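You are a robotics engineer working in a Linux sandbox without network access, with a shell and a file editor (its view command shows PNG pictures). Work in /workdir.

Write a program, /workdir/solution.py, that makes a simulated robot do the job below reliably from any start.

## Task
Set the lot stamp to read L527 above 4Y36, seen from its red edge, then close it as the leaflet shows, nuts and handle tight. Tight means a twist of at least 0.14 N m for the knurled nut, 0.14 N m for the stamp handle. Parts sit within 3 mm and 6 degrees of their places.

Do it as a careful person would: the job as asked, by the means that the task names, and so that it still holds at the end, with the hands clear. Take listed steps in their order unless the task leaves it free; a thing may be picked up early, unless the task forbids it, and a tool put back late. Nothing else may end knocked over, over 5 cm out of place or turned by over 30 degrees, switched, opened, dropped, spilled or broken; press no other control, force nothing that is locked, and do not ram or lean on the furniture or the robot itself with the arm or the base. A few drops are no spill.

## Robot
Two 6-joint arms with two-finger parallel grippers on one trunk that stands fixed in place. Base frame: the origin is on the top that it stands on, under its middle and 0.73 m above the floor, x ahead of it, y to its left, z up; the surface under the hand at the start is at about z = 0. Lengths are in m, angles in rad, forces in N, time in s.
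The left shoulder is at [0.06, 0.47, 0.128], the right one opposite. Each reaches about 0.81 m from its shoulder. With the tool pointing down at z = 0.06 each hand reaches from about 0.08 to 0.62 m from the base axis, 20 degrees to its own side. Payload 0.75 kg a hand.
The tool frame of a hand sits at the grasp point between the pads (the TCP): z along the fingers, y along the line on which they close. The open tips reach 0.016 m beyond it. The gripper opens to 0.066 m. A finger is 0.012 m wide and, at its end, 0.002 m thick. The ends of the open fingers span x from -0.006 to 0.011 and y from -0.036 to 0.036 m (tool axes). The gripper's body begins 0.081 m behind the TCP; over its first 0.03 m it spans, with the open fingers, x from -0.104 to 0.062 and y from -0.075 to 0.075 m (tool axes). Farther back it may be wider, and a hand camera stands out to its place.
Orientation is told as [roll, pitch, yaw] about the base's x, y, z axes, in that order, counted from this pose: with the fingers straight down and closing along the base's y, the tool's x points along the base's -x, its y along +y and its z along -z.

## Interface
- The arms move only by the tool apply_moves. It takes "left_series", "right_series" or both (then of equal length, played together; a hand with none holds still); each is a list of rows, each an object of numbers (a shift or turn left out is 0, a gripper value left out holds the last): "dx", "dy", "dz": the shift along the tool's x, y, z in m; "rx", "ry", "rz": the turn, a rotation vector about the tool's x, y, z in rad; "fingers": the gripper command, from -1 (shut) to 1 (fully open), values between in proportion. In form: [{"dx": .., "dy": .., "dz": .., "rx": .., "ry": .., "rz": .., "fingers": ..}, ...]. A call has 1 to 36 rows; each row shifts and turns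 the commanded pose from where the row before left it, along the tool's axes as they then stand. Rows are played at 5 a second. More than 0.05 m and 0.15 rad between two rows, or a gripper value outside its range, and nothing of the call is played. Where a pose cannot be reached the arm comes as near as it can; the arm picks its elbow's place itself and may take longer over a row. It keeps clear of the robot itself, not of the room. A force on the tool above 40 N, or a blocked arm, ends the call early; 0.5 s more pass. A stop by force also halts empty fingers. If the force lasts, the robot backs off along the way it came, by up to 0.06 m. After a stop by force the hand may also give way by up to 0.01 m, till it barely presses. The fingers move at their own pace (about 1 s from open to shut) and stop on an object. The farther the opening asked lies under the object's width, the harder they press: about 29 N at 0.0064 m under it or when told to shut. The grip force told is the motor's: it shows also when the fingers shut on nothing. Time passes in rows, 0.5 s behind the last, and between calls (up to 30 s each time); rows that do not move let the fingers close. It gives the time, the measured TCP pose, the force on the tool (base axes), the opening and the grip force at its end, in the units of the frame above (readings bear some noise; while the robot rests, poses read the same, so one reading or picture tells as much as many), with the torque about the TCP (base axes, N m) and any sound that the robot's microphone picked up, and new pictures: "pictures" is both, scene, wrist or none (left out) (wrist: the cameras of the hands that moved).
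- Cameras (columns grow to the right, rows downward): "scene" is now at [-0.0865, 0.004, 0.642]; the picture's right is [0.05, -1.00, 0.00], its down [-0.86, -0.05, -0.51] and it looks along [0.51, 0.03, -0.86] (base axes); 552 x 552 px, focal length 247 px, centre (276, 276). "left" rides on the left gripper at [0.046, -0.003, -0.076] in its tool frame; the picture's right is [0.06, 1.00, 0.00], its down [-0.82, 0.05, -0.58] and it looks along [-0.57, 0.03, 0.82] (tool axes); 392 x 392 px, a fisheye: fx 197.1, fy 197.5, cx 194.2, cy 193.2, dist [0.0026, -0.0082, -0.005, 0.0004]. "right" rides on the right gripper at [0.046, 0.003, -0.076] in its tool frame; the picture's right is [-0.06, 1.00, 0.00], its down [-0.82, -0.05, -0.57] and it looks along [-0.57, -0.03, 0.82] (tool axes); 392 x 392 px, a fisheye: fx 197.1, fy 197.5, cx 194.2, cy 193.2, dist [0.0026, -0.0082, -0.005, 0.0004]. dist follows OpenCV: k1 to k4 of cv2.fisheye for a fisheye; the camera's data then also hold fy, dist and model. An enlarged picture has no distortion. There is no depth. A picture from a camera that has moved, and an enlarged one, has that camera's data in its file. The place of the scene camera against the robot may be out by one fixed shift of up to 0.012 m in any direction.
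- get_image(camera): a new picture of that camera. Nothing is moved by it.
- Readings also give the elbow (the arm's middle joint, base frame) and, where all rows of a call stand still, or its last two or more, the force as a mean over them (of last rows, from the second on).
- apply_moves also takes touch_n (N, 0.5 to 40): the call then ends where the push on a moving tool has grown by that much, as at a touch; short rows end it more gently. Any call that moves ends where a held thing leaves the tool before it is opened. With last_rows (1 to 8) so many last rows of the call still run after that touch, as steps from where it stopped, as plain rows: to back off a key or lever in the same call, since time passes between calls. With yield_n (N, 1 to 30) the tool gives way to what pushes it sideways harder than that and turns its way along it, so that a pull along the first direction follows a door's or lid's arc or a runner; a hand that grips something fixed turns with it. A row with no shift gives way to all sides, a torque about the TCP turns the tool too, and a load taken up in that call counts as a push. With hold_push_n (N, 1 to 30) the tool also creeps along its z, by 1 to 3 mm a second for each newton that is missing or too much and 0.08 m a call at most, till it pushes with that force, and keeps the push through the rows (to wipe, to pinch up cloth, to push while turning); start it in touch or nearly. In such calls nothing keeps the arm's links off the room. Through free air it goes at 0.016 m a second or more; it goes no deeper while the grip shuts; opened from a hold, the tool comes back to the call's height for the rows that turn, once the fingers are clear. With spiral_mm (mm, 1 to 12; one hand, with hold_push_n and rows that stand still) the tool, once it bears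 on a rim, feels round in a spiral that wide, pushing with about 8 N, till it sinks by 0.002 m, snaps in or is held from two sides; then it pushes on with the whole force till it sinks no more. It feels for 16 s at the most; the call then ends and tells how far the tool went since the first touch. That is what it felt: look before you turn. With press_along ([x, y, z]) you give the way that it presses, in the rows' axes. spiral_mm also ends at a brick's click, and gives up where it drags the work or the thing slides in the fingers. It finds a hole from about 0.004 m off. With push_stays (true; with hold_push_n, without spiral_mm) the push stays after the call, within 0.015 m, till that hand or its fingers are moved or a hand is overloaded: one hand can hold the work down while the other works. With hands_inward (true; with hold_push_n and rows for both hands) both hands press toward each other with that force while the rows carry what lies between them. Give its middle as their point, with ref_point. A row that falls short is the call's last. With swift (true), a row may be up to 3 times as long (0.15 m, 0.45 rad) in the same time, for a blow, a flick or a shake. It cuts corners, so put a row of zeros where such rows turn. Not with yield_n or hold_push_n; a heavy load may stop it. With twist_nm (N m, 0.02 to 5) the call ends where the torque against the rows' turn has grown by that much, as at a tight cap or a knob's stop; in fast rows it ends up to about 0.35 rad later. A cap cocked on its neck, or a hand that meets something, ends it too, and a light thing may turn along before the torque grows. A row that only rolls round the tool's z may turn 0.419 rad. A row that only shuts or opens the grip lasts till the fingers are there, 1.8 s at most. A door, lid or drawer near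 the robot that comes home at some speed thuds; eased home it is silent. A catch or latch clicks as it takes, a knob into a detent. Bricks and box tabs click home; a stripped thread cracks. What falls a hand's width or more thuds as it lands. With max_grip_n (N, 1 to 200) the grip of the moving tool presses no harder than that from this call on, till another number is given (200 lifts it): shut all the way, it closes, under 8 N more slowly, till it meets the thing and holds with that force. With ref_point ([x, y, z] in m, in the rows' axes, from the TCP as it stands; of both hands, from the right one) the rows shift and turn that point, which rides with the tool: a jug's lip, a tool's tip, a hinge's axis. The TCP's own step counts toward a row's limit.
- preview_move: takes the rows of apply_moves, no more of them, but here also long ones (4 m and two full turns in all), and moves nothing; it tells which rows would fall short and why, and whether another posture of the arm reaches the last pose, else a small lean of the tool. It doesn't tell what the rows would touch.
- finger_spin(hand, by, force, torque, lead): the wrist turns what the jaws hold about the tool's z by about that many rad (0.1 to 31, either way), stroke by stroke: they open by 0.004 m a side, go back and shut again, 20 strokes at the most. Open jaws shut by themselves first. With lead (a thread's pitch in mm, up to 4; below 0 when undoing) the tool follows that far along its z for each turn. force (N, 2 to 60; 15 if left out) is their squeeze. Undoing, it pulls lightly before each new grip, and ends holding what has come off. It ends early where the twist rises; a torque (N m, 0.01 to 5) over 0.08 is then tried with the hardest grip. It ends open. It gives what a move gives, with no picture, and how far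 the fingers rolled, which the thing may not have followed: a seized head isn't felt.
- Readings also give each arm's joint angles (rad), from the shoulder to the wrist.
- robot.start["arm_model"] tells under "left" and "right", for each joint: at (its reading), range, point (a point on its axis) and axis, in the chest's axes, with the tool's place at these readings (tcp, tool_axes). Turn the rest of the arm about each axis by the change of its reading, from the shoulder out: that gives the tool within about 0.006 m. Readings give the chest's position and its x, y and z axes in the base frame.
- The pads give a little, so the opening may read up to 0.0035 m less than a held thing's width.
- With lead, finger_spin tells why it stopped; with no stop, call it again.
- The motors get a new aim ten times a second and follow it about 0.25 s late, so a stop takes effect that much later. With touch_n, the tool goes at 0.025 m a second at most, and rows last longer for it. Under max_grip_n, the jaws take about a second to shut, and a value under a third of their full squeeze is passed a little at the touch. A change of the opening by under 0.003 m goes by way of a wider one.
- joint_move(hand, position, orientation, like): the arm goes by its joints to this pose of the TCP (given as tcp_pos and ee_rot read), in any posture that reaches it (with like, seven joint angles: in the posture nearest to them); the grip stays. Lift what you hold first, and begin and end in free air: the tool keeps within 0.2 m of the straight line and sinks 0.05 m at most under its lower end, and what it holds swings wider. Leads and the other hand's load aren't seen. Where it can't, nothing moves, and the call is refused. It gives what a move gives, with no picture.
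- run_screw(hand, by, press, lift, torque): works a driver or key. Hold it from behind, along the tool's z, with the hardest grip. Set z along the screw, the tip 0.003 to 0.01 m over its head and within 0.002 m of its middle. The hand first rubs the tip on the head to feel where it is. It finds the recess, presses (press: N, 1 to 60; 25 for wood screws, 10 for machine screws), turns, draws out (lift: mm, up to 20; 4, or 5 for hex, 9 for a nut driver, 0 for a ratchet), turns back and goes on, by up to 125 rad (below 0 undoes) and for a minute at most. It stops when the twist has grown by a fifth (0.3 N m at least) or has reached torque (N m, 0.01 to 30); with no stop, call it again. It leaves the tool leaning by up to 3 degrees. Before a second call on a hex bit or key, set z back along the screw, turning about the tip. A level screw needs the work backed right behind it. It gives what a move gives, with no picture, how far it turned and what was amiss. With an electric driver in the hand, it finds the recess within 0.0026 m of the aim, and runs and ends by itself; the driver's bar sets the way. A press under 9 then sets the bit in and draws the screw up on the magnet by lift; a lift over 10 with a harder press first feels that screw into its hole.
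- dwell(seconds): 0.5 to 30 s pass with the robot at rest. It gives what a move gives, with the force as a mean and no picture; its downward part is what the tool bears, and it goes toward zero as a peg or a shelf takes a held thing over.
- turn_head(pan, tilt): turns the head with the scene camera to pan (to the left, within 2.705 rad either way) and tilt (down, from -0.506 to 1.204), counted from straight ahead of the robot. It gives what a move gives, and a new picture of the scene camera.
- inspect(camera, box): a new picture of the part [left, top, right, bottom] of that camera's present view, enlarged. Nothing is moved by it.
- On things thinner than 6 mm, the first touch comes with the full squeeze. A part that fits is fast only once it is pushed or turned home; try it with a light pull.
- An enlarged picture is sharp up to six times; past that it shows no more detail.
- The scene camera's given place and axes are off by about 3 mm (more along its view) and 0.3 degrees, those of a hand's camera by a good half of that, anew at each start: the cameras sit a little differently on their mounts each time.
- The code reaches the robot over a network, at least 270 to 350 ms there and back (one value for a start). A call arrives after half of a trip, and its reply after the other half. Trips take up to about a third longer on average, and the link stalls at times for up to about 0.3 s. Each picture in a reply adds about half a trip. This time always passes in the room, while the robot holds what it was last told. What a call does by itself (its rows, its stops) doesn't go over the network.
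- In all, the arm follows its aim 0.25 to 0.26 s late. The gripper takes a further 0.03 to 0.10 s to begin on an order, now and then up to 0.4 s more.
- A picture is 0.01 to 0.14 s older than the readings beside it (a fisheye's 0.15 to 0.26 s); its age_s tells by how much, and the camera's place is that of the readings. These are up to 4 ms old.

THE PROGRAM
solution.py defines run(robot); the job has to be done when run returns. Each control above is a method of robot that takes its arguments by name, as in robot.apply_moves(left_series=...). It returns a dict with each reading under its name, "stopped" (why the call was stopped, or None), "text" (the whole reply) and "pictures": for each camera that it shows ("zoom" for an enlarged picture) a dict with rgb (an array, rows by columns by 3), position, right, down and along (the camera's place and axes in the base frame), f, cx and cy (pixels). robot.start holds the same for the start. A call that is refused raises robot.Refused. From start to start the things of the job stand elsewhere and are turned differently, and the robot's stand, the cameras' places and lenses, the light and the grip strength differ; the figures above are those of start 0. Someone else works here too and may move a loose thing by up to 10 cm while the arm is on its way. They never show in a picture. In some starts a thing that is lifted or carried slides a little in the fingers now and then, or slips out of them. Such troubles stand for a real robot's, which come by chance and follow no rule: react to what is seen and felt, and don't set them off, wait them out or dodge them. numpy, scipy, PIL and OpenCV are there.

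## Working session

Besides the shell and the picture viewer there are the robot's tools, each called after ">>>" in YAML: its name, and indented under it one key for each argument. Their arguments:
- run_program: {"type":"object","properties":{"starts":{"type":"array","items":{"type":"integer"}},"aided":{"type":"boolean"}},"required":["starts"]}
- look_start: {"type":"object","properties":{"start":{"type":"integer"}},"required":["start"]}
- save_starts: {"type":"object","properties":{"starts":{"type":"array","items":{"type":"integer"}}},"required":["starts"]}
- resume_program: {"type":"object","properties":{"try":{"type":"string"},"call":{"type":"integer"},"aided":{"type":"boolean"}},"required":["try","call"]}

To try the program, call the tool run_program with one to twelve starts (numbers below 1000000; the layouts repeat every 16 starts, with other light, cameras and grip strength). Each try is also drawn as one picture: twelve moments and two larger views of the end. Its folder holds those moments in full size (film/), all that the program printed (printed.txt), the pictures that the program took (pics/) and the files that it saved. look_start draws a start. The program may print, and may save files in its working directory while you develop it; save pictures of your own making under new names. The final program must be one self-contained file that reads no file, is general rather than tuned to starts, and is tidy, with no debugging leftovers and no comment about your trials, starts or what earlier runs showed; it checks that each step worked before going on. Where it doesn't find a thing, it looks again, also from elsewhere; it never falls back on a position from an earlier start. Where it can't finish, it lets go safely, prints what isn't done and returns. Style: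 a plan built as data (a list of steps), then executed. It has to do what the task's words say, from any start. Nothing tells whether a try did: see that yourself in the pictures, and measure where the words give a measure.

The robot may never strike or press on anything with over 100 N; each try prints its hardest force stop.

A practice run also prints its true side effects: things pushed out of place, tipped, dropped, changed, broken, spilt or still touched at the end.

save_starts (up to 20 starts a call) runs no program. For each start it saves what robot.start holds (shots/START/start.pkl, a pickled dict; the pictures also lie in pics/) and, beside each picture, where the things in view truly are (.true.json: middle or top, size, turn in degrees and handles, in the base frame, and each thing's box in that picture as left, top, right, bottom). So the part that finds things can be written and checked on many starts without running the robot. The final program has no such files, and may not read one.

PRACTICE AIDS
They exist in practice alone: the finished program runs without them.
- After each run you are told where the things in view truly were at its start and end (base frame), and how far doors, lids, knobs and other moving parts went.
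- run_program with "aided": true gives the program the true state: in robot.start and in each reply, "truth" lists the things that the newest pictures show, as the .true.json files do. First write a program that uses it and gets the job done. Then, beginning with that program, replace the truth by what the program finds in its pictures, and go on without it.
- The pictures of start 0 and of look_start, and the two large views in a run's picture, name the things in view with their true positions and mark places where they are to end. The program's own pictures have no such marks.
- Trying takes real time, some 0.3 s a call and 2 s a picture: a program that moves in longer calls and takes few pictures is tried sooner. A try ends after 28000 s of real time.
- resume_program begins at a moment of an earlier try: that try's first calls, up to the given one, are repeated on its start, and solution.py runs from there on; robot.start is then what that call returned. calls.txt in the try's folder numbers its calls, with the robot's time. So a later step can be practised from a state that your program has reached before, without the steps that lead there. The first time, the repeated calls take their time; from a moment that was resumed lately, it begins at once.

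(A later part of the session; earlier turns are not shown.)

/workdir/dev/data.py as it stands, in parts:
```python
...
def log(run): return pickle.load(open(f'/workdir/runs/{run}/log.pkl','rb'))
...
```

```bash
cd /workdir; cat src/f_survey.py src/h_route.py
```

```text
# ---------------------------------------------------------------- the view from the head

BENCH_LOW, BENCH_HIGH = np.array([-0.08, -0.74]), np.array([0.80, 0.74])
OVERHEAD_SCALE = 1800


def lens_matrix(picture):
    return np.array([[picture["f"], 0, picture["cx"] - 0.5], [0, picture["f"], picture["cy"] - 0.5], [0, 0, 1]])


def overhead(robot):
    """Enlarged pictures of the whole bench, joined into one as if the head looked straight down."""
    wide = robot.turn_head(pan=0, tilt=0.95)["pictures"]["scene"]
    camera = pose(wide["position"], np.stack([-Y, -X, -Z], axis=1))
    cy, cx = (BENCH_HIGH - camera[:2, 3]) * OVERHEAD_SCALE
    height, width = ((BENCH_HIGH - BENCH_LOW) * OVERHEAD_SCALE).astype(int)
    joined = dict(f=camera[2, 3] * OVERHEAD_SCALE, cx=cx, cy=cy)

    def warped(picture, image, how=cv2.INTER_CUBIC):
        turn = camera[:3, :3].T @ camera_pose(picture)[:3, :3]
        return cv2.warpPerspective(image, lens_matrix(joined) @ turn @ np.linalg.inv(lens_matrix(picture)),
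                                   (width, height), flags=how)

    backdrop = warped(wide, wide["rgb"])
    joined["rgb"] = backdrop.astype(np.float32)
    size = len(wide["rgb"])
    spots = np.array([(x, y, 0) for x in np.arange(-0.04, 0.79, 0.02) for y in np.arange(-0.68, 0.69, 0.02)
                      if x > 0.12 or abs(y) < 0.42])
    pixels = View(wide, camera_pose(wide)).project(spots).clip(0, size - 1)
    stride = size // 6 - 2
    for corner in np.unique((pixels - pixels.min(0)) // stride, axis=0) * stride + pixels.min(0):
        left, top = np.minimum(corner, size - size // 6).astype(int).tolist()
        tile = robot.inspect(camera="scene", box=[left, top, left + size // 6, top + size // 6])["pictures"]["zoom"]
        inside = warped(tile, np.pad(np.ones((size - 6, size - 6), np.uint8), 3), cv2.INTER_NEAREST) > 0
        colours = warped(tile, tile["rgb"])[inside]
        joined["rgb"][inside] = colours * (backdrop[inside].mean(0) / colours.mean(0))
    return View(joined, camera)


class Survey:
    """One look over the bench. Warmth is a colour scale: 0 on the bench top, -1 on grey, over 0 on wood and brass."""

    def __init__(self, view, shoulders, shift):
        self.view = view
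        logs = np.log(cv2.GaussianBlur(view.rgb, (0, 0), 1.3) + 4)
        height, width = view.clear.shape
        middle = np.s_[height // 4::8, width // 6:-width // 6:8]
        red, green, blue = np.moveaxis(logs, -1, 0)
        warmth, redness = (tint - np.median(tint[middle]) for tint in (red - blue, red - green))
        grey = -np.percentile(warmth[middle], 5)
        self.warmth, self.redness = warmth / grey, redness / grey
        self.tint = View(dict(rgb=np.dstack([100 * np.exp(self.warmth.clip(-1, 0.6)) - 30] * 3), f=view.f,
                              cx=view.centre[0] + 0.5, cy=view.centre[1] + 0.5), view.camera, blur=1.5)
        self.place_camera(shoulders)
        self.view.camera = self.tint.camera = pose(shift) @ view.camera
        self.top = self.bench_top()
        stump = MAST.points[MAST.points[:, 2] < 0.06]
        self.open = (self.top > 0) & ~self.silhouette(np.r_[stump, stump - 0.3 * X])
        for shoulder in shoulders:
            for part in (ARM_BASE.points[:, 2] < 0.01, norm(ARM_BASE.points[:, :2]) < 0.1):
                self.open &= ~self.silhouette(ARM_BASE.points[part] + shoulder * [1, 1, 0])

    def place_camera(self, shoulders):
        """Mend the camera's given place by the arms' foot plates, which stand where the shoulders are."""
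        feet = Lines([ARM_FOOT * [1, np.sign(y), 1] + [x, y, 0] for x, y, _ in shoulders], spacing=4)
        spread = spread_in(np.eye(3), (10, 10, 8), (0.05, 0.05, 0.4))
        fit = measure(self.tint, feet, [pose(z * MM * Z) for z in (0, -5, 5, -10, 10)], 0.025, spread)
        if fit.match > 0.5:
            self.view.camera = self.tint.camera = inv(fit.pose) @ self.view.camera

    def bench_top(self):
        _, labels, stats, _ = cv2.connectedComponentsWithStats(np.uint8(self.share(self.warmth > -0.3, 25) > 0.97))
        top = np.zeros(labels.shape, np.uint8)
        largest = np.uint8(labels == 1 + stats[1:, cv2.CC_STAT_AREA].argmax())
        cv2.fillConvexPoly(top, cv2.convexHull(cv2.findNonZero(largest)), 1)
        return np.uint8(self.share(top, 18) > 0.01)

    @staticmethod
    def share(mask, size):
        """The share of a mask within squares of some millimetres."""
        return cv2.blur(np.float32(mask), (int(size * MM * OVERHEAD_SCALE) | 1,) * 2)

    def patches(self, mask, size, least, apart):
        """The pixels round which a mask is densest, the best first."""
        density = self.share(self.share(mask & self.open, size), size / 3)
        for _ in range(30):
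            _, best, _, pixel = cv2.minMaxLoc(density)
            if best < least:
                break
            yield np.array(pixel, float)
            cv2.circle(density, pixel, int(apart * MM * OVERHEAD_SCALE), 0, -1)

    def silhouette(self, points, margin=0):
        mask = np.zeros(self.top.shape, np.uint8)
        hull = cv2.convexHull(np.rint(self.view.project(points)).astype(np.int32))
        cv2.fillConvexPoly(mask, hull, 1)
        cv2.polylines(mask, [hull], True, 1, 2 * margin + 1)
        return mask > 0

    def bare(self, covered):
        """The part of a white or grey thing's silhouette in which nothing warmer shows."""
        return covered & (self.warmth < np.percentile(self.warmth[covered], 25) + 0.25)

    def outlined(self, shape, point, reach):
        """Fit a flat outline that stands about square to the robot."""
        guesses = [flat(point * [1, 1, 0], yaw * DEG) for yaw in sorted(np.arange(-15, 16, 1.5), key=abs)]
        return measure(self.tint, shape, guesses, reach, at_rest(0.1, 0.02), keep=3)

    def fixtures(self):
        """The wall behind the bench and the leaflet, whose drawings are left out of the picture from here on."""
        far_edge = self.view.ground(np.array([self.top.shape[1] / 2, self.top.any(1).argmax()]), 0)
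        found = [(WALL, pose(far_edge))]
        for pixel in itertools.islice(self.patches(self.warmth < -0.5, 180, 0.7, 200), 1):
            fit = self.outlined(LEAFLET_FOOT, self.view.ground(pixel, 0) - 0.1 * X, 0.22)
            fit = self.outlined(LEAFLET_FOOT, fit.pose[:3, 3], 0.02)
            if fit.match > 0.4:
                found.append((LEAFLET, fit.pose @ LEAFLET_LEAN))
                sheet = self.silhouette(carry(fit.pose @ LEAFLET_LEAN, LEAFLET.corners[:4]), 2)
                self.open &= ~self.bare(sheet) & (self.share(sheet, 50) < 0.999)
        return found

    def boards(self):
        fits = [self.outlined(BOARD, self.view.ground(pixel, 0), 0.06)
                for pixel in itertools.islice(self.patches(self.warmth > 0.12, 270, 0.35, 260), 2)]
        boards = [fit.pose for fit in fits if fit.match > 0.3]
        boards.sort(key=lambda T: -measure(self.view, RAILS, [T], 0.003, at_rest(0.1, 0.02)).match)
        return [(BOARD, T) for T in boards] + [(RAILS, T) for T in boards[:1]]

    def find(self, kind, pixel, reach, bench):
        """Recognise a part at the height of what lies under it."""
        loose = [thing for thing in bench.loose if thing.kind is not PLATES]
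        floor = bench.floor_at(self.view.ground(pixel, 0.004 + kind.bulk * kind.shape.high[2]), loose + [RAILS])
        spread = at_rest(4, 4) if kind is PLATES else at_rest(0.5)
        return recognise(self.view, kind, pixel, floor * (kind is not FRAMES), reach, spread)

    def red_edge(self, T):
        strip = np.c_[np.linspace(-70, 70, 30), np.full(30, -44.5), np.full(30, 13)] * MM
        return np.mean(sample(self.redness, self.view.project(carry(T, strip))) > 0.3)

    def greys(self):
        return itertools.islice(self.patches(self.warmth < -0.6, 75, 0.5, 85), 4)

    def frame(self, bench, stamp):
        fits = []
        for pixel in self.greys():
            T = self.find(FRAMES, pixel, 0.05, bench).pose
            for turned in (T, T @ flat([0, -2.9 * MM, 0], np.pi)):
                fitted = [(thing.shape, turned @ thing.seat) for thing in stamp[1:]]
                fit = measure(self.view, FRAME, [turned], 0.005, at_rest(0.5), fitted)
                if fit.match > 0.35 and self.red_edge(fit.pose) > 0.25:
                    fits.append(fit)
        return [Thing(FRAMES, fit.pose) for fit in sorted(fits, key=lambda fit: -fit.match)]

    def marks(self, kind):
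        """Where a kind's colour shows; the size and density of its patches; how far off their middle it may be."""
        if kind is PLATES:
            return self.warmth < -0.6, 70, 0.5, 0.05
        if kind is HANDLES:
            return (self.redness > 0.25) & (self.redness > 0.3 * self.warmth), 30, 0.6, 0.025
        if kind is NUTS:
            return (self.warmth > 0.65) & (self.redness < 0.5 * self.warmth), 18, 0.25, 0.012
        return self.warmth < -0.3, 17, 0.5, 0.018

    def parts(self, kind, bench):
        """The parts of one kind, apart from the things already on the bench, the surest first."""
        colour, size, least, reach = self.marks(kind)
        free = np.ones(self.top.shape, bool)
        for thing in bench.things:
            covered = self.silhouette(carry(thing.pose, thing.shape.points), 3)
            free &= ~(self.bare(covered) if thing.kind in (FRAMES, PLATES) and kind is not PLATES else covered)
        parts = []
        for _ in range(2):
            pixels = self.patches(free & colour, size, least, 1.3 * size)
            found = [self.find(kind, pixel, reach, bench) for pixel in pixels]
            for thing in sorted(found, key=Thing.sureness, reverse=True):
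                points = carry(thing.pose, thing.shape.points)
                covered = self.silhouette(points)
                if (thing.sureness() > GOOD_MATCH[kind.shape] and bench.room(thing.middle[None])[0] > 0
                        and (colour & free)[covered].mean() > 0.6 * least):
                    parts.append(thing)
                    free &= ~covered
                    if kind is not PLATES:
                        self.view.blank(points, 2)
        return parts


# ---------------------------------------------------------------- choosing hands and grips

Leg = collections.namedtuple("Leg", "cost hand grip side_room target fitting", defaults=[None] * 5)
MOST_LEAN, MOST_SLANT = 61 * DEG, 16 * DEG          # of the hand: anywhere, and while it fits a part
SIDE_ROOMS = [(8, 6, 0, 0), (6, 3, 0, 0.4), (4, 1, 0, 1.5), (3, 0, -1.5, 4)]  # opening, spare, least room; cost


class Router:
    """Finds how to take a thing to its place, if need be by way of a free spot on the bench."""

    def __init__(self, hands, thing, whim=0.0, seed=0):
        self.hands, self.thing, self.kind, self.bench = hands, thing, thing.kind, hands[0].bench
        self.whims = whim * np.random.default_rng(seed).random(len(self.kind.grips))
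        self.known = {}

    def strain(self, hand, T, grip):
        """How awkward it is for a hand to hold the thing at a pose, and how far the fingers can open there."""
        tool, span = T @ inv(grip), self.kind.span(grip)
        key = hand.name, span, (tool.round(4) + 0).tobytes()
            self.known[key] = np.inf, 0
            backed = [hand.lifted(tool @ pose(-back * Z), 0) for back in (0.02, 0.05)]
            if all(hand.reaches(near, 0.4) for near in backed + [tool, raised(tool, 0.02)]):
                for side, spare, least, cost in SIDE_ROOMS:
                    if all(hand.room_at(near, span + 2 * (side + spare) * MM, [self.thing]) > least * MM
                           for near in [tool] + backed) and hand.room_at(tool, span, [self.thing]) > least * MM:
                        stretch = np.interp(hand.links.slack(tool), [0.004, 0.015, 0.04], [4, 0.7, 0])
                        self.known[key] = cost + stretch + 0.15 * abs(hand.links.rough(tool)[5]), side * MM
                        break

    def leg(self, start, ends, fitting=False):
        """The best single move from one pose to any of some others."""
        kind, best = self.kind, Leg(np.inf)
        for end in ends:
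            ups = np.stack([kind.grips[:, :3, :3] @ T[2, :3] for T in (start, end)])
            leans = np.arccos(-ups[..., 2].clip(-1, 1))
            usable = np.all((leans < MOST_LEAN) & (np.abs(ups[..., 1]) < 0.5), axis=0)
            costs = np.sum((leans / 0.45) ** 2, axis=0) + self.whims
            if fitting:
                usable &= (leans[1] < MOST_SLANT) & (kind.span(kind.grips) == kind.width.max())
                costs += 20 * leans[1] + 25 * np.abs(kind.grips[:, 0, 0]) * (kind.shape.high[0] - kind.shape.high[1])
            for i in sorted(np.flatnonzero(usable), key=costs.__getitem__):
                for hand in self.hands:
                    slack = hand.links.slack(end @ inv(kind.grips[i])) if fitting else np.inf
                    cost = costs[i] + np.interp(slack, [0.008, 0.02, 0.045], [20, 6, 0])
                    for T in (end, start) if fitting else (start, end):
                        cost += self.strain(hand, T, kind.grips[i])[0] if cost < best.cost else 0
                    if cost < best.cost:
                        best = Leg(cost, hand, kind.grips[i], self.strain(hand, start, kind.grips[i])[1], end, fitting)
        return best

    def spots(self):
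        """Free points of the bench top, the roomiest and handiest first."""
        points = np.array([(x, y, 0.004) for x in np.arange(0.1, 0.5, 0.015) for y in np.arange(-0.36, 0.37, 0.015)])
        room = self.bench.room(points, [self.thing], most=0.05 + self.kind.shape.high[0])
        worth = np.where(room > 0.022 + self.kind.shape.high[1], room - 0.1 * norm(points - 0.26 * X), -np.inf)
        for _ in range(12):
            best = points[worth.argmax()]
            if worth.max() > -np.inf:
                yield best * [1, 1, 0]
            worth[norm(points - best) < 0.055] = -np.inf

    def lays(self, spot, rests):
        """The poses in which the thing can be left at a spot."""
        for rest, yaw in itertools.product(rests, ANY_WAY):
            T = flat(spot, yaw * DEG) @ pose(-carry(rest, self.kind.shape.middle) * [1, 1, 0]) @ rest
            if self.bench.room(carry(T, self.kind.skin), [self.thing]).min() > 0.012:
                yield T

    def first_leg(self, goals):
        """The first move on the best way to any of the goals; with none, the best move to a free spot.

        A thing is put down upright if possible, or else one or two quarter turns from that.
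        """
        best = self.leg(self.thing.pose, goals, fitting=True)
        rests = [[rest for rest, _ in self.kind.rests if round(rest[2, 2]) == up] for up in (1, 0, -1)]
        for quarters, least in enumerate((3, 60, 120)):
            for rank, spot in enumerate(self.spots() if best.cost > least else ()):
                onward = list(self.lays(spot, rests[quarters - 1])) if quarters else goals
                for T in self.lays(spot, rests[quarters]):
                    leg = self.leg(self.thing.pose, [T])
                    cost = least + 0.15 * rank + leg.cost
                    if cost < best.cost:
                        cost += min(self.leg(T, onward, fitting=onward is goals).cost, 25 + 20 * abs(spot[1]))
                        best = leg._replace(cost=cost) if cost < best.cost else best
                if rank > 2 and best.cost < least + 22:
                    break
        if best.hand is None:
            raise Setback(f"no hand can take the {self.thing}")
        return best

    def unloading(self, hand):
        """Where a hand can put down the thing that it holds."""
        rests = [rest for rest, _ in self.kind.rests]
        for spot in self.spots():
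            choices = [(self.strain(hand, T, hand.grip)[0] + tilt_of(T), T) for T in self.lays(spot, rests)
                       if tilt_of(T @ inv(hand.grip)) > np.pi - MOST_LEAN]
            cost, T = min(choices, key=lambda choice: choice[0], default=(np.inf, None))
            if cost < np.inf:
                return T
        raise Setback(f"there is no room to put down the {self.thing}")
```

```bash
cd /workdir; cat src/i_job.py; ls dev; cat dev/logw.py dev/tracew.py dev/fits.py dev/sum.sh dev/o.sh dev/ed.py
```

```text
# ---------------------------------------------------------------- the job

VIEWPOINTS = [(0.24, 0, 0, 0), (0.19, 70, 0, 0), (0.22, 140, 20, 40), (0.23, 30, 25, -70),  # distance, yaw,
              (0.26, 0, 30, 0), (0.23, -30, 25, 70), (0.22, -140, 20, -40), (0.19, -70, 0, 0)]  # lean, its side


class Job:
    """The steps of the plan. Each raises Setback unless it has seen or felt that it worked."""

    def __init__(self, robot):
        self.robot, self.bench = robot, Bench()
        self.hands = [Hand(robot, name, self.bench) for name in ("left", "right")]
        self.out = None                            # the hand that is over the bench
        self.head_error = np.zeros(3)              # where the hands find things, less where the head sees them
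        self.fitted = {}
        self.attempt = 0

    def bring_out(self, hand):
        if self.out not in (None, hand):
            self.out.park()
        self.out = hand
        return hand

    def hands_near(self, thing):
        return sorted(self.hands, key=lambda hand: abs(norm(thing.middle - hand.links.shoulder) - 0.2))

    def hand_over(self, thing):
        """A hand that can look at a thing, if possible the one that is out."""
        handy = self.out and norm(thing.middle - self.out.links.shoulder) < 0.55
        return self.out if handy else self.bring_out(self.hands_near(thing)[0])

    def free_hand(self):
        """Put down whatever is in the fingers, or let go of it where it is."""
        hand = self.out
        if hand is None:
            return
        hand.send([], rest=5)
        if hand.holds():
            hand.rise(0.03)
            hand.set_down(Router([hand], hand.held).unloading(hand), look=False)
        else:
            hand.let_go()

    def recover(self):
        self.free_hand()
        self.look_over()

    # -- getting ready

    def raise_hands(self):
        for hand in self.hands:
            hand.relax()
            hand.go(hand.lifted(hand.tool, 0.28))

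    def look_over(self):
        """Find everything on the bench anew, with both arms out of the way."""
        for hand in self.hands:
            hand.park(PARKING[self.attempt // 2 % 2])
        self.out, bench, stamp = None, self.bench, self.bench.stamp
        survey = Survey(overhead(self.robot), [hand.links.shoulder for hand in self.hands], self.head_error)
        cover, bench.things = bench.cover, []
        bench.fixtures, bench.boards = survey.fixtures(), survey.boards()
        seen = survey.parts(PLATES, bench) if cover is not bench.frame else survey.frame(bench, stamp)
        bench.things = stamp or seen[:1]
        if not bench.things:
            raise Setback("the frame is not to be seen")
        if not stamp:
            bench.frame, bench.frame.seat = seen[0], np.eye(4)
        elif seen:
            poses = [seen[0].pose @ flat([0, 0, 0], turn) for turn in cover.kind.turns]
            T = min(poses, key=lambda T: norm(gap(T, cover.pose)[3:]))
            middle = survey.view.ground(survey.view.project(T[:3, 3]), cover.seat[2, 3])
            bench.move_stamp(cover, flat(middle, yaw_of(T)))
        for kind in (PLATES, HANDLES, NUTS, TYPES):
            bench.things += survey.parts(kind, bench) if kind is not bench.cover.kind else []

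    def calibrate(self, rank):
        """Look at the frame from several sides to learn how far an arm's readings are out."""
        frame = self.bench.frame
        hand = self.bring_out(self.hands_near(frame)[rank])
        prior, sightings, fingers_seen = frame.pose, [], False
        hand.offsets, hand.mount = np.zeros(6), hand.seen_mount
        for distance, yaw, lean, side in VIEWPOINTS:
            T = hand.viewpoint(frame.middle, distance, [yaw], lean * DEG * rot(side * DEG * Z) @ -Y, floor=0.085)
            if T is None:
                continue
            hand.travel(T, opening=FULL_OPENING)
            fingers_seen = fingers_seen or hand.find_fingers()
            reach, turn = (0.045, 9) if len(sightings) < 2 else (0.012, 3)
            view = hand.look_round(FRAME, frame.pose, reach / 2)
            guesses = [frame.pose @ flat([0, 0, 0], a * DEG) for a in sorted(range(-turn, turn + 1, 3), key=abs)]
            fit = measure(view, FRAME, guesses, reach, [0.02] * 3 + [0.1] * 3, hand.hiding(frame))
            if fit.match > 0.5 and fit.count > 150:
                sightings.append((hand.q, view.camera, fit))
                frame.pose, misfit = hand.calibrate(sightings, prior, np.array([3 - rank, 3 - rank, 0.5, 1, 1, 5]) * MM)
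                if misfit > 2.5:
                    raise Setback("the frame has moved")
        if len(sightings) < 4:
            raise Setback(f"the {hand.name} hand's camera did not find the frame")
        if rank == 0:
            self.head_error = gap(frame.pose, prior)[:3] * [1, 1, 0]
            self.bench.shift(self.head_error)

    # -- fitting the parts

    def hunt(self, place):
        """Search the stamp with a hand's camera for a part that the head has not found."""
        bench, kind = self.bench, place.kind
        hand = self.hand_over(bench.frame)
        hand.hover(bench.frame)
        spots = carry(bench.frame.pose, np.array(list(itertools.product(range(-66, 67, 33), (-30, 0, 30), [0]))) * MM)
        hunches = [raised(place.poses(bench.frame)[0], kind.thread)]
        hunches += [pose(spot + bench.floor_at(spot) * Z) for spot in spots]
        for T in hunches:
            thing = hand.make_out(Thing(kind, T))
            if thing.sign == place.sign and thing.sureness() > 1.6 * GOOD_MATCH[kind.shape]:
                break
            if thing.sign is None and thing.match > 0.65 and bench.room(thing.middle[None])[0] > 2 * MM:
                break
        else:
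            raise Setback(f"the {place} is not to be seen")
        bench.note(thing)
        return thing

    def choose(self, place):
        """The loose part for a place; failing that, one whose sign does not show or may have been misread."""
        spot = place.poses(self.bench.frame)[0][:3, 3]
        things = [thing for thing in self.bench.loose if thing.kind is place.kind
                  and (thing.sign == place.sign or not thing.seen_by
                       or thing.sign is None and tilt_of(thing.pose) > 30 * DEG)]
        things.sort(key=lambda thing: (thing.sign != place.sign, thing.legibility, norm(thing.middle - spot)))
        return things[0] if things else self.hunt(place)

    def in_the_way(self, place, wanted):
        """Some other loose thing that lies where a part has to go."""
        kind = place.kind
        body = np.concatenate([kind.shape.middle + share * (kind.skin - kind.shape.middle) for share in (0.3, 0.7, 1)])
        points = carry(place.poses(self.bench.frame)[0], body)
        return next((other for other in self.bench.loose if other is not wanted
                     and other.shape.distance(carry(inv(other.pose), points)).min() < 3 * MM), None)

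    def confirm(self, thing, place):
        """Count a part that is at its place as fitted if it looks so, or else find out how it lies."""
        frame = self.bench.frame
        if self.out.sits(thing, place):
            thing.pose = raised(place.nearest(frame, thing.pose), thing.thread_left)
            thing.seat, self.fitted[place] = inv(frame.pose) @ thing.pose, thing
        else:
            self.out.scout(thing)

    def fit(self, place):
        """Take the right part to its place, turning it or passing it on by way of the bench where need be."""
        for _ in range(16):
            if place in self.fitted:
                return self.fitted[place]
            wanted = self.choose(place)
            thing = self.in_the_way(place, wanted) or wanted
            goals = place.poses(self.bench.frame) if thing is wanted else []
            if not thing.seen_by:
                self.hand_over(thing).scout(thing)
            else:
                leg = Router(self.hands, thing, whim=min(0.5 * self.attempt, 2), seed=self.attempt).first_leg(goals)
                hand = self.bring_out(leg.hand)
                hand.pick(thing, leg.grip, leg.side_room)
                if leg.fitting:
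                    hand.insert(place, leg.target)
                else:
                    hand.set_down(leg.target)
            for _ in range(2):
                if goals and place not in self.fitted and norm(gap(thing.pose, goals[0])[:3]) < 0.02:
                    self.confirm(thing, place)
        raise Setback(f"the {place} does not get to its place")

    def check(self, places):
        for place in places:
            self.fit(place)
        hand = self.hand_over(self.bench.frame)
        hand.hover(self.bench.frame)
        for place in places:
            thing = self.fitted[place]
            if not hand.sits(thing, place):
                self.fitted.pop(place).seat = None
                raise Setback(f"the {thing} does not sit right")

    def turner(self, thing):
        hand = max(self.hands, key=lambda hand: len(hand.rolls(thing)) * (1.3 if hand is self.out else 1))
        if len(hand.rolls(thing)) < 6:
            raise Setback(f"no hand can turn the {thing}")
        return self.bring_out(hand)

    def screw(self, place, twist, short=-np.inf):
        if self.attempt and place in self.fitted:
            self.check([place])
        thing = self.fit(place)
        self.turner(thing).screw(thing, place, twist, short)

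    def ease(self, place, angle):
        thing = self.fitted[place]
        self.turner(thing).unscrew(thing, angle)


SNUG, TIGHT = 0.14, 0.14 + 0.1                     # N m; tight leaves a margin for the wrist's friction
LETTERING = [Place(TYPES, (x, y, 0), sign) for (x, y), sign in zip(POCKETS, "L527" "4Y36")]
BACK = Place(PLATES, (0, 0, 28))
FIRST_NUT, SECOND_NUT = (Place(NUTS, (x, y, 34)) for x, y in STUDS)
GRIP = Place(HANDLES, (0, 0, 48))

PLAN = [
    ("raise the hands", Job.raise_hands),
    ("look over the bench", Job.look_over),
    ("calibrate the nearer arm", Job.calibrate, 0),
    ("calibrate the other arm", Job.calibrate, 1),
    *[(f"set the {place.sign}", Job.fit, place) for place in LETTERING],
    ("proofread the types", Job.check, LETTERING),
    ("put on the back plate", Job.fit, BACK),
    # Either nut alone would lever the plate off the types, so they come down by turns.
    ("run the first nut nearly down", Job.screw, FIRST_NUT, SNUG, 0.2 * MM),
    ("run the second nut down", Job.screw, SECOND_NUT, SNUG),
    ("ease the second nut", Job.ease, SECOND_NUT, 2.0),
    ("tighten the first nut", Job.screw, FIRST_NUT, TIGHT),
    ("tighten the second nut", Job.screw, SECOND_NUT, TIGHT),
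    ("screw the handle tight", Job.screw, GRIP, TIGHT),
]
ATTEMPTS = 8


def carry_out(job, title, action, *arguments):
    for job.attempt in range(ATTEMPTS):
        try:
            if job.attempt:
                job.recover()
            action(job, *arguments)
            return True
        except (Setback, job.robot.Refused) as trouble:
            print(f"Could not {title}: {trouble}.")
    return False


def run(robot):
    job = Job(robot)
    undone = list(itertools.dropwhile(lambda step: carry_out(job, *step), PLAN))
    for tidy in [job.free_hand] * bool(undone) + [hand.park for hand in job.hands]:
        try:
            tidy()
        except (Setback, robot.Refused) as trouble:
            print(f"While clearing the hands: {trouble}.")
    print("Not done: " + "; ".join(step[0] for step in undone) if undone else "The stamp is set and closed.")
_e.py
data.py
e1.py
e19.py
e2.py
e20.py
e21.py
e3.py
e4.py
e5.py
e6.py
e7.py
e8.py
ed.py
fits.py
ik1.py
ik2.py
kin.py
leads.py
lib.py
logw.py
m.py
mkstate.py
more.json
o.sh
pc.py
plot.py
s1.py
shapeopt.py
state.py
sum.sh
sv.py
t1.py
t10.py
t11.py
t12.py
t13.py
t14.py
t15.py
t16.py
t17.py
t18.py
t19.py
t2.py
t20.py
t21.py
t22.py
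t23.py
t24.py
t25.py
t26.py
t27.py
t3.py
t30.py
t31.py
t32.py
t33.py
t34.py
t35.py
t4.py
t40.py
t41.py
t42.py
t43.py
t44.py
t45.py
t46.py
t47.py
t48.py
t49.py
t5.py
t50.py
t51.py
t52.py
t53.py
t54.py
t55.py
t56.py
t6.py
t7.py
t8.py
t9.py
tr.py
tracew.py
x_base.py
xc.py


import pickle, sys, io, traceback
class Log:
    def __init__(s,robot):
        s.r=robot;s.log=[];s.start=robot.start;s.Refused=robot.Refused;s.n=0;s.t=0
        s.add('start',{},robot.start)
    def add(s,name,kw,r):
        d={k:v for k,v in r.items() if k!='pictures'};d['n']=s.n;s.t=r.get('time',s.t)
        d['pictures']={c:{k:v for k,v in p.items() if k!='rgb'} for c,p in (r.get('pictures') or {}).items()}
        s.log.append((name,kw,d))
    def note(s,**k): s.log.append(('note',dict(k,n=s.n),{}))
    def __getattr__(s,name):
        def f(**kw):
            s.n+=1;r=getattr(s.r,name)(**kw);s.add(name,kw,r);return r
        return f
    def save(s): pickle.dump(s.log,open('log.pkl','wb'))
np.set_printoptions(precision=2,suppress=True,linewidth=200)
def show6(v): return '[%.2f %.2f %.2f | %.2f %.2f %.2f]'%(*(v[:3]/MM),*(v[3:]/DEG))
def logged(main):
    def run(robot):
        global LOG
        LOG=Log(robot);old=sys.stdout;sys.stdout=open('out.txt','w',buffering=1)
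        try: main(LOG)
        except Exception: traceback.print_exc(file=sys.stdout);old.write('CRASH '+traceback.format_exc()[-300:])
        finally: sys.stdout.close();sys.stdout=old;LOG.save()
    return run


import time as _time, base64, zlib
_G=globals()
def _nm(s): return next((k for k,v in _G.items() if v is s),'?')
def things_of(r):
    tr=r.get('truth') or [];tr=tr['things'] if isinstance(tr,dict) else tr
    return [t for t in tr if 'foot_top_z' in t]
def _extra(r): return [l for l in r['text'].split('\n') if not l.startswith(('time','left_','right_','chest','head','truth','left joints','right joints'))]
def _at(): return '[%d t%.0f]'%(LOG.n,LOG.t)
_measure=measure
def measure(view,shape,guesses,reach,spread,others=(),keep=2):
    f=_measure(view,shape,guesses,reach,spread,others,keep);by=sys._getframe(1).f_code.co_name
    if len(view.rgb)<600:
        if by=='examine':by=sys._getframe(2).f_code.co_name
        print('   ',_at(),by,_nm(shape),'m%.2f n%d'%(f.match,f.count),show6(gap(f.pose,guesses[0])))
        LOG.note(tag=_nm(shape),cam=view.camera,pose=f.pose,guesses=guesses,reach=reach,spread=spread,others=[(_nm(s),T) for s,T in others],blur=view.blur,clear=zlib.compress(np.packbits(view.clear).tobytes()),match=f.match,by=by)
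    return f
def _true(thing):
    for n,k,r in LOG.log[::-1]:
        if things_of(r):
            c=[t for t in things_of(r) if thing.kind.name in t['name']];t=min(c,key=lambda t:norm(thing.middle-t['centre']),default=None)
            return 'true %s %s y%.0f t%.0f'%(t['name'][:9],(np.array(t['centre'])/MM).round(),t['yaw'],t['tilt']) if t else ''
    return ''
def _after(cls,name,text):
    old=getattr(cls,name)
    def new(s,*a,**k):
        r=old(s,*a,**k);t=text(s,r,*a)
        if t:print('  ',_at(),name,t)
        return r
    setattr(cls,name,new)
def _F(h): return 'o%.1f F%s M%.2f'%(h.opening/MM,np.array(h.reply[h.name+'_force']),h.twist)
def _th(t): return '%s %s y%.0f t%.0f'%(t,(t.middle/MM).round(),yaw_of(t.pose)/DEG,tilt_of(t.pose)/DEG)
_after(Router,'first_leg',lambda s,g,goals:'%s %s c%.1f side %d lean %d,%d %s'%(_th(s.thing),g.hand.name,g.cost,g.side_room/MM,*[180.5-tilt_of(T@inv(g.grip))/DEG for T in (s.thing.pose,g.target)],'FIT' if g.fitting else g.target[:2,3]))
_after(Hand,'scout',lambda h,r,t:h.name+' '+_th(t)+' '+_true(t))
_after(Hand,'pick',lambda h,r,t,g,s:_F(h)+show6(gap(h.grip,g)))
_after(Hand,'aim',lambda h,r,m:show6(gap(h.links.forward(h.lowering(m[2,3])+h.offsets)@h.grip,m))+' z%.1f'%(gap(h.tool@h.grip,m)[2]/MM))
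_after(Hand,'push_home',lambda h,r,G:'%s %s %s %s'%(h.held.kind.name,r,show6(gap(h.tool@h.grip,G)),_F(h)))
_after(Hand,'sits',lambda h,r,t,p:'%s %s %s'%(r,t,_true(t)))
_M=[]
_after(Hand,'stroke',lambda h,r,t,*a:_M.append('%.0f'%(100*h.twist)))
def _wind(h,r,t,*a):
    s='%s roll %.2f left %.2f z %.1f %s %s M %s'%(r,h.roll,t.thread_left/MM,t.seat[2,3]/MM,_F(h),_true(t),' '.join(_M));_M.clear();return s
_after(Hand,'wind',_wind);_after(Hand,'unscrew',_wind)
_after(Hand,'set_down',lambda h,r,*a:'done')
_after(Arm,'take',lambda h,r,reply:' '.join(_extra(reply))[:200] if LOG.n else '')
_after(Job,'look_over',lambda j,r:'; '.join(_th(t) for t in [j.bench.frame]+j.bench.loose))
_after(Job,'calibrate',lambda j,r,*a:'%s %s %s %s %s'%(j.out.name,j.out.offsets/DEG,show6(gap(j.out.seen_mount,j.out.read_mount)),show6(gap(j.out.mount,j.out.seen_mount)),j.head_error/MM))
class _P(pickle.Pickler):
    def persistent_id(s,o):
        if o is LOG:return 'LOG'
        if isinstance(o,(Kind,Shape,Place)) or (isinstance(o,type) and _G.get(o.__name__) is o):
            return ('L',LETTERING.index(o)) if isinstance(o,Place) and o.sign else _nm(o)
class _U(pickle.Unpickler):
    def persistent_load(s,i): return LETTERING[i[1]] if isinstance(i,tuple) else _G[i]
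_carry=carry_out
def carry_out(job,title,*a):
    keep=[(h.reply,h.lens) for h in job.hands]
    for h in job.hands:h.reply=None;h.lens=dict(h.lens,rgb=[0]*392)
    b=io.BytesIO();_P(b).dump(job);LOG.note(state=base64.b64encode(zlib.compress(b.getvalue())).decode(),title=title)
    for h,k in zip(job.hands,keep):h.reply,h.lens=k
    print('==',_at(),title,'cpu %.0f'%_time.process_time());LOG.save()
    if title==_G.get('STOP'):raise KeyboardInterrupt
    return _carry(job,title,*a)
_run=run
@logged
def run(robot):
    global Job,PLAN
    if 'STATE' in _G:
        job=_U(io.BytesIO(zlib.decompress(base64.b64decode(STATE)))).load();LOG.n=CALL
        PLAN=PLAN[[s[0] for s in PLAN].index(TITLE):];real=Job
        real.__new__=lambda c,*a:job;real.__init__=lambda *a:None
    try:_run(robot)
    except KeyboardInterrupt:pass
from lib import *
import sys
def view_of(k):
    v=View(pic(k['file']),k['cam'],k['blur']);v.clear=np.unpackbits(np.frombuffer(__import__('zlib').decompress(k['clear']),np.uint8) if isinstance(k['clear'],bytes) else k['clear'])[:v.clear.size].reshape(v.clear.shape);return v
def others_of(k): return [(globals()[n],T) for n,T in k['others']]
def show(k,size=300):
    v=view_of(k);im=draw(v,[(globals()[k['tag']],k['pose'],others_of(k))],size/len(v.rgb))
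    m=cv2.resize(v.clear,im.shape[:2]);im[cv2.morphologyEx(m,cv2.MORPH_GRADIENT,np.ones((2,2)))>0]=(255,0,0)
    return label(im,'%d %s %.2f'%(k['n'],k['by'],k['match']))
if __name__=='__main__':
    ims=[]
    for a in sys.argv[1:]:
        if 'start' in a:L,N=notes(a)
        else: ims+=[k for k in N if k['n']==int(a) and 'cam' in k][-1:]
    s=380 if len(ims)<=8 else 300
    grid([show(k,s) for k in ims],min(len(ims),4 if s==380 else 5))
#!/bin/bash
for d in /workdir/runs/$1_*; do f=$d/out.txt; [ -f $f ] || f=$d/printed.txt; echo "#### $(basename $d) pushes ok/fail $(grep -c 'push_home.*True' $f)/$(grep -c 'push_home.*False' $f) sitsFalse $(grep -c 'sits False' $f)"; awk 'match($0,/\[[0-9]+ t/){n=substr($0,RSTART+1,RLENGTH-3)+0} /Could not|Not done|set and closed|Traceback|While clear/{print n,$0}' $f | sed 's/; the commanded pose.*//' | cut -c1-140; done
#!/bin/bash
# o.sh RUN from to [exclude]
awk -v a=$2 -v b=$3 'match($0,/\[[0-9]+ t/){n=substr($0,RSTART+1,RLENGTH-3)+0} n>=a&&n<=b' /workdir/runs/$1/out.txt | grep -v -E "${4:-recognise|track|pick (PLATE|NUT|HANDLE|TYPE)}" | sed 's/look_over \(.\{130\}\).*/look_over \1/; s/true knurled n//; s/true stamp han//; s/^ *//; s/; the commanded pose.*//; s/ t[0-9]*\]/]/' | cut -c1-150
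import glob
def sub(old,new,count=1):
    hits=[f for f in sorted(glob.glob('/workdir/src/*.py')) if old in open(f).read()]
    assert len(hits)>=1,('NOT FOUND',old[:80])
    n=sum(open(f).read().count(old) for f in hits)
    assert count==0 or n==count,('COUNT',n,old[:80])
    for f in hits:
        s=open(f).read();open(f,'w').write(s.replace(old,new))
def between(a,b,new):
    hits=[f for f in sorted(glob.glob('/workdir/src/*.py')) if a in open(f).read()]
    assert len(hits)==1,(hits,a)
    s=open(hits[0]).read();assert s.count(a)==1,a
    i=s.index(a);j=s.index(b,i+len(a)) if b else len(s)
    open(hits[0],'w').write(s[:i]+new+s[j:])
```

```bash
cd /workdir/dev; ./sum.sh 019; cat lib.py
```

```text
#### 019_start81 pushes ok/fail 12/1 sitsFalse 0
968 The stamp is set and closed.
#### 019_start82 pushes ok/fail 12/2 sitsFalse 0
487 Could not put on the back plate: the frame is not where it was.
735 Could not run the second nut down: no hand can take the nut.
1116 The stamp is set and closed.
#### 019_start83 pushes ok/fail 12/2 sitsFalse 3
389 Could not proofread the types: the type 2 does not sit right.
428 Could not proofread the types: the type 2 does not sit right.
473 Could not proofread the types: the type 7 does not sit right.
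518 Could not proofread the types: no hand can take the type.
1194 The stamp is set and closed.
#### 019_start85 pushes ok/fail 12/6 sitsFalse 0
123 Could not set the 5: the fingers did not get round the type 5.
1198 The stamp is set and closed.
#### 019_start91 pushes ok/fail 12/0 sitsFalse 0
965 The stamp is set and closed.
#### 019_start92 pushes ok/fail 8/0 sitsFalse 0
196 Could not set the 7: the type 7 is not where it was.
438 Could not put on the back plate: the frame is not where it was.
486 Could not put on the back plate: the frame is not where it was.
539 Could not put on the back plate: the frame is not where it was.
590 Could not put on the back plate: the frame is not where it was.
639 Could not put on the back plate: the frame is not where it was.
685 Could not put on the back plate: the frame is not where it was.
735 Could not put on the back plate: the frame is not where it was.
784 Could not put on the back plate: the frame is not where it was.
793 Not done: put on the back plate; run the first nut nearly down; run the second nut down; ease the second nut; tighten the first nut; tig
#### 019_start93 pushes ok/fail 8/1 sitsFalse 0
215 Could not set the 2: the fingers did not close squarely on the type.
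554 Could not put on the back plate: the frame is not where it was.
601 Could not put on the back plate: the frame is not where it was.
656 Could not put on the back plate: the frame is not where it was.
706 Could not put on the back plate: the frame is not where it was.
761 Could not put on the back plate: the frame is not where it was.
808 Could not put on the back plate: the frame is not where it was.
858 Could not put on the back plate: the frame is not where it was.
909 Could not put on the back plate: the frame is not where it was.
918 Not done: put on the back plate; run the first nut nearly down; run the second nut down; ease the second nut; tighten the first nut; tig
#### 019_start94 pushes ok/fail 8/2 sitsFalse 0
396 Could not put on the back plate: the frame is not where it was.
444 Could not put on the back plate: the frame is not where it was.
484 Could not put on the back plate: the back plate is not where it was.
527 Could not put on the back plate: the frame is not where it was.
574 Could not put on the back plate: the frame is not where it was.
619 Could not put on the back plate: the frame is not where it was.
668 Could not put on the back plate: the frame is not where it was.
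715 Could not put on the back plate: the frame is not where it was.
724 Not done: put on the back plate; run the first nut nearly down; run the second nut down; ease the second nut; tighten the first nut; tig
import glob as _g
from data import *
for _f in sorted(_g.glob('/workdir/src/*.py')):
    exec(compile(open(_f).read(),_f,'exec'))
np.set_printoptions(precision=2,suppress=True,linewidth=200)
def draw(view,items,k=2,crop=None):
    im=cv2.resize(view.rgb,None,fx=k,fy=k,interpolation=cv2.INTER_CUBIC).clip(0,255).astype(np.uint8) if crop is None else None
    o=np.zeros(2)
    if crop is not None:
        c,h=crop;o=np.rint(view.project(c)).astype(int)-h
        im=cv2.resize(cv2.getRectSubPix(view.rgb,(2*h,2*h),(float(o[0]+h-.5),float(o[1]+h-.5))),None,fx=k,fy=k,interpolation=cv2.INTER_CUBIC).clip(0,255).astype(np.uint8)
    for n,it in enumerate(items):
        col=[(0,255,0),(255,0,255),(0,255,255),(255,255,0)][n%4]
        for p in view.outline(*it)[1]:
            q=(p-o+.5)*k-.5
            cv2.circle(im,(int(q[0]*16),int(q[1]*16)),10,col,-1,cv2.LINE_AA,4)
    return im
def show6(v): return '[%6.2f %6.2f %6.2f | %5.2f %5.2f %5.2f]'%(*(v[:3]/MM),*(v[3:]/DEG))
def label(im,t):
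    im=np.ascontiguousarray(im);cv2.putText(im,t,(3,14),0,.45,(255,255,0),1,cv2.LINE_AA);return im
class Fake:
    def __init__(s,L): s.start=L[0][2]
def notes(run):
    L=log(run);P=sorted(glob.glob(f'/workdir/runs/{run}/pics/*_zoom.png'),key=lambda p:int(os.path.basename(p).split('_')[0]));out=[];f=None
    P=iter(P[max(0,len(P)-sum(n=='inspect' for n,_,_ in L)):])
    for n,k,r in L:
        if n=='inspect':f=next(P,None);r['file']=f
        if n=='note':out.append(dict(k,file=f))
    return L,out
```

```bash
cd /workdir/dev; for r in 81 82 83 85 91 92 93 94; do echo "#### $r"; awk '/put on the back plate cpu/{p=1} /run the first nut nearly down cpu/{p=0} p' ../runs/019_start$r/out.txt | grep -v -E 'recognise|look_over' | head -22 | sed 's/^ *//; s/ t[0-9]*\]/]/' | cut -c1-140 | grep -E 'first_leg|examine|sight|aim|push|Could|sits'; done
```

```text
#### 81
[447] first_leg back plate [ 221. -307.   21.] y147 t4 right c0.2 side 8 lean 4,0 FIT
[461] examine_stamp FRAME m0.55 n232 [1.28 -1.78 -2.02 | -0.05 -0.06 -0.65]
[462] examine_held PLATE m0.73 n242 [0.58 -0.47 0.63 | 0.01 0.50 0.36]
[464] sight FRAME m0.51 n205 [-0.11 0.03 -0.02 | -0.02 -0.02 -0.02]
[474] aim [0.20 -0.27 0.01 | -0.80 -0.19 -0.01] z5.1
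[478] push_home back plate True [0.26 1.13 1.94 | -1.94 0.61 0.23] o25.2 F[-3.  -5.8  5.4] M-0.01
[482] sits PLATE m0.84 n258 [0.16 1.11 0.58 | -0.15 -0.40 -0.09]
[482] sits True back plate true stamp bac [174. -45.  45.] y52 t0
#### 82
[475] first_leg back plate [ 288. -266.   21.] y101 t2 right c0.6 side 8 lean 2,0 FIT
[487] examine_stamp FRAME m0.14 n384 [7.56 -1.32 -1.20 | 0.00 0.03 -6.14]
Could not put on the back plate: the frame is not where it was.
[520] first_leg back plate [189.   0.  15.] y150 t1 right c0.6 side 8 lean 1,0 FIT
[532] examine_stamp FRAME m0.41 n364 [1.98 0.39 -3.39 | 0.01 0.18 0.28]
[533] examine_held PLATE m0.64 n244 [-0.00 -0.10 -0.04 | 0.25 -0.05 0.02]
[535] sight FRAME m0.33 n335 [0.12 0.22 0.06 | 0.00 0.04 -0.00]
[539] aim [-0.01 0.07 0.00 | -0.40 0.56 -0.13] z6.0
[543] push_home back plate True [0.67 0.48 5.90 | -0.81 0.94 0.06] o25.2 F[ 0.  -0.8  9.6] M-0.10
[547] sits PLATE m0.78 n267 [0.89 -0.26 1.11 | 0.14 0.31 -0.22]
[547] sits True back plate true stamp bac [372. -19.  45.] y88 t0
#### 83
[586] first_leg back plate [ 454. -202.   23.] y84 t0 right c4.1 side 8 lean 15,15 [0.15 0.12]
[602] examine_held PLATE m0.73 n232 [0.12 -0.32 -0.53 | 0.19 0.17 -0.08]
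[607] first_leg back plate [145. 120.  16.] y150 t0 left c0.4 side 8 lean 0,0 FIT
[622] examine_stamp FRAME m0.58 n296 [-1.16 -0.14 -2.62 | -0.07 0.05 -0.27]
[623] examine_held PLATE m0.72 n240 [-0.17 0.20 0.07 | 0.42 -0.56 0.18]
[625] sight FRAME m0.48 n206 [0.10 0.12 -0.07 | 0.00 -0.03 -0.02]
[629] aim [-0.04 -0.01 0.00 | 0.10 0.37 -0.17] z2.9
[634] push_home back plate True [0.66 -0.28 4.19 | 0.24 0.55 -0.15] o25.2 F[-1.4  1.4 10.4] M-0.06
[638] sits PLATE m0.88 n261 [0.80 0.16 -0.13 | -0.42 -0.07 -0.28]
[638] sits True back plate true stamp bac [429.  97.  45.] y-61 t0
#### 85
[550] first_leg back plate [ 224. -269.   25.] y86 t1 right c0.2 side 8 lean 1,0 FIT
[564] examine_stamp FRAME m0.61 n309 [-0.09 1.18 0.41 | -0.04 0.05 0.33]
[565] examine_held PLATE m0.71 n238 [0.23 -0.29 0.13 | 0.23 -0.41 -0.37]
[567] sight FRAME m0.55 n244 [-0.19 -0.18 0.01 | -0.02 0.02 -0.06]
[575] aim [-0.12 0.26 0.00 | -0.19 0.26 0.01] z3.6
[580] push_home back plate True [1.72 1.03 1.78 | -1.17 -0.12 -0.04] o25.2 F[-2.3 -8.3  6.4] M-0.00
[584] sits PLATE m0.86 n259 [0.91 0.59 0.74 | -0.41 -0.10 -0.15]
[584] sits True back plate true stamp bac [161. -66.  45.] y-28 t0
#### 91
[435] first_leg back plate [409.  52.  15.] y130 t0 left c0.4 side 8 lean 0,0 FIT
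[448] examine_stamp FRAME m0.66 n328 [0.95 -1.86 0.02 | -0.05 0.07 0.08]
[449] examine_held PLATE m0.65 n241 [-0.44 -0.09 -2.94 | 0.25 -0.73 -0.44]
[451] sight FRAME m0.57 n253 [-0.08 0.08 -0.00 | -0.00 0.03 0.04]
[455] aim [-0.07 0.21 0.00 | 0.21 0.13 0.07] z3.2
[458] push_home back plate True [-1.03 -0.05 0.99 | 1.92 0.89 0.09] o25.4 F[-2.3  8.6  2. ] M0.02
[462] sits PLATE m0.82 n260 [-0.29 -0.14 -0.21 | 0.54 0.18 0.33]
[462] sits True back plate true stamp bac [187. 146.  45.] y-19 t0
#### 92
[424] first_leg back plate [ 264. -207.   21.] y83 t4 right c0.3 side 8 lean 4,0 FIT
[438] examine_stamp FRAME m0.37 n360 [2.38 -1.23 -1.39 | -0.01 -0.03 0.62]
Could not put on the back plate: the frame is not where it was.
[472] first_leg back plate [ 355. -105.   15.] y150 t1 right c0.4 side 8 lean 1,0 FIT
[486] examine_stamp FRAME m0.39 n344 [1.34 -0.47 -1.28 | 0.03 0.02 0.43]
Could not put on the back plate: the frame is not where it was.
[524] first_leg back plate [ 356. -104.   15.] y150 t1 right c0.4 side 8 lean 1,0 FIT
#### 93
[541] first_leg back plate [ 298. -176.   22.] y164 t1 right c0.3 side 8 lean 1,0 FIT
[554] examine_stamp FRAME m0.37 n362 [-0.86 -0.48 -1.08 | -0.01 0.01 -0.02]
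Could not put on the back plate: the frame is not where it was.
[588] first_leg back plate [338.   1.  15.] y150 t1 right c0.4 side 8 lean 1,0 FIT
[601] examine_stamp FRAME m0.34 n387 [3.11 0.12 -0.88 | 0.02 0.00 0.29]
Could not put on the back plate: the frame is not where it was.
[639] first_leg back plate [340.   1.  15.] y150 t1 right c0.4 side 8 lean 1,0 FIT
#### 94
[384] first_leg back plate [ 214. -141.   20.] y94 t8 right c0.4 side 8 lean 8,0 FIT
[396] examine_stamp FRAME m0.22 n298 [1.94 1.13 -1.22 | 0.01 0.00 0.07]
Could not put on the back plate: the frame is not where it was.
[429] first_leg back plate [ 101. -151.   15.] y1 t1 right c0.3 side 8 lean 1,0 FIT
[444] examine_stamp FRAME m0.12 n359 [5.06 2.13 -0.07 | 0.01 0.00 -6.68]
Could not put on the back plate: the frame is not where it was.
[481] first_leg back plate [ 101. -163.   15.] y0 t1 right c0.3 side 8 lean 1,0 FIT
Could not put on the back plate: the back plate is not where it was.
```

```bash
cd /workdir/dev; ./o.sh 019_start82 470 522 'recognise' | cut -c1-200; grep -n 'look_over' ../runs/019_start82/out.txt | cut -c1-80; python3 - <<'E'
from lib import *
L=log('019_start82')
last=None
for n,k,r in L:
    if n=='note':continue
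    tr=r.get('truth') or []
    tr=tr['things'] if isinstance(tr,dict) else tr
    for t in tr:
        if 'frame' in t['name'] and 'centre' in t:
            s=(tuple((np.array(t['centre'])*1000).round()),round(t['yaw']))
            if s!=last: print(r['n'],s);last=s
E
python3 fits.py 019_start94 396 444 019_start82 487 019_start85 564
```

```text
[470] sits TYPE m0.79 n66 [0.67 0.79 -1.10 | 0.55 -0.37 -0.26]
[470] sits True type 3 true three typ [349. -29.  15.] y-93 t0
[471] examine_stamp FRAME m0.76 n360 [-0.00 0.09 -1.13 | -0.12 0.12 0.03]
[472] sits TYPE m0.99 n50 [0.22 0.36 -0.71 | 0.00 -0.03 0.02]
[472] sits True type 6 true six type [348. -52.  15.] y-92 t0
== [472] put on the back plate cpu 55
[475] scout right back plate [ 288. -266.   21.] y101 t2 true stamp bac [ 287. -266.   24.] y-79 t0
[475] first_leg back plate [ 288. -266.   21.] y101 t2 right c0.6 side 8 lean 2,0 FIT
[478] pick PLATE m0.85 n281 [-0.40 0.16 0.52 | 0.15 -0.67 0.06]
[480] pick PLATE m0.83 n279 [-0.10 0.61 0.11 | -0.72 -0.35 -0.01]
[484] pick o25.2 F[-1.3  0.2 -9. ] M0.00[-0.07 0.06 -0.77 | -0.24 0.07 0.06]
[487] examine_stamp FRAME m0.14 n384 [7.56 -1.32 -1.20 | 0.00 0.03 -6.14]
Could not put on the back plate: the frame is not where it was.
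[496] set_down done
[517] look_over frame [369. -19.  26.] y-92 t0; back plate [192.  -1.   8.] y150 t1; handle [ 267. -505.   29.] y-2 t0; nut [ 429. -249.   14.] y-
[520] scout right back plate [189.   0.  15.] y150 t1 true stamp bac [188.  -2.  16.] y-30 t0
[520] first_leg back plate [189.   0.  15.] y150 t1 right c0.6 side 8 lean 1,0 FIT
206:   [517 t960] look_over frame [369. -19.  26.] y-92 t0; back plate [192.  -1
272:   [760 t1434] look_over frame [373. -11.  26.] y-94 t0; handle [ 267. -505.
0 ((np.float64(369.0), np.float64(-19.0), np.float64(24.0)), -92)
650 ((np.float64(370.0), np.float64(-19.0), np.float64(24.0)), -93)
673 ((np.float64(370.0), np.float64(-20.0), np.float64(24.0)), -93)
675 ((np.float64(370.0), np.float64(-19.0), np.float64(24.0)), -93)
687 ((np.float64(371.0), np.float64(-20.0), np.float64(24.0)), -93)
707 ((np.float64(371.0), np.float64(-20.0), np.float64(24.0)), -94)
721 ((np.float64(372.0), np.float64(-20.0), np.float64(24.0)), -94)
727 ((np.float64(371.0), np.float64(-20.0), np.float64(24.0)), -94)
855 ((np.float64(371.0), np.float64(-20.0), np.float64(24.0)), -93)
865 ((np.float64(371.0), np.float64(-20.0), np.float64(24.0)), -94)
866 ((np.float64(372.0), np.float64(-20.0), np.float64(24.0)), -93)
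993 ((np.float64(372.0), np.float64(-20.0), np.float64(24.0)), -94)
1072 ((np.float64(373.0), np.float64(-21.0), np.float64(24.0)), -95)
1073 ((np.float64(371.0), np.float64(-22.0), np.float64(24.0)), -97)
1074 ((np.float64(369.0), np.float64(-15.0), np.float64(24.0)), -102)
1098 ((np.float64(368.0), np.float64(-14.0), np.float64(24.0)), -103)
1099 ((np.float64(368.0), np.float64(-12.0), np.float64(24.0)), -104)
1102 ((np.float64(369.0), np.float64(-12.0), np.float64(24.0)), -104)
1104 ((np.float64(370.0), np.float64(-12.0), np.float64(24.0)), -105)
1105 ((np.float64(371.0), np.float64(-12.0), np.float64(24.0)), -105)
1108 ((np.float64(371.0), np.float64(-12.0), np.float64(24.0)), -106)
1110 ((np.float64(372.0), np.float64(-13.0), np.float64(24.0)), -107)
1111 ((np.float64(373.0), np.float64(-15.0), np.float64(24.0)), -108)
1112 ((np.float64(374.0), np.float64(-16.0), np.float64(24.0)), -109)
1113 ((np.float64(374.0), np.float64(-17.0), np.float64(24.0)), -110)
```

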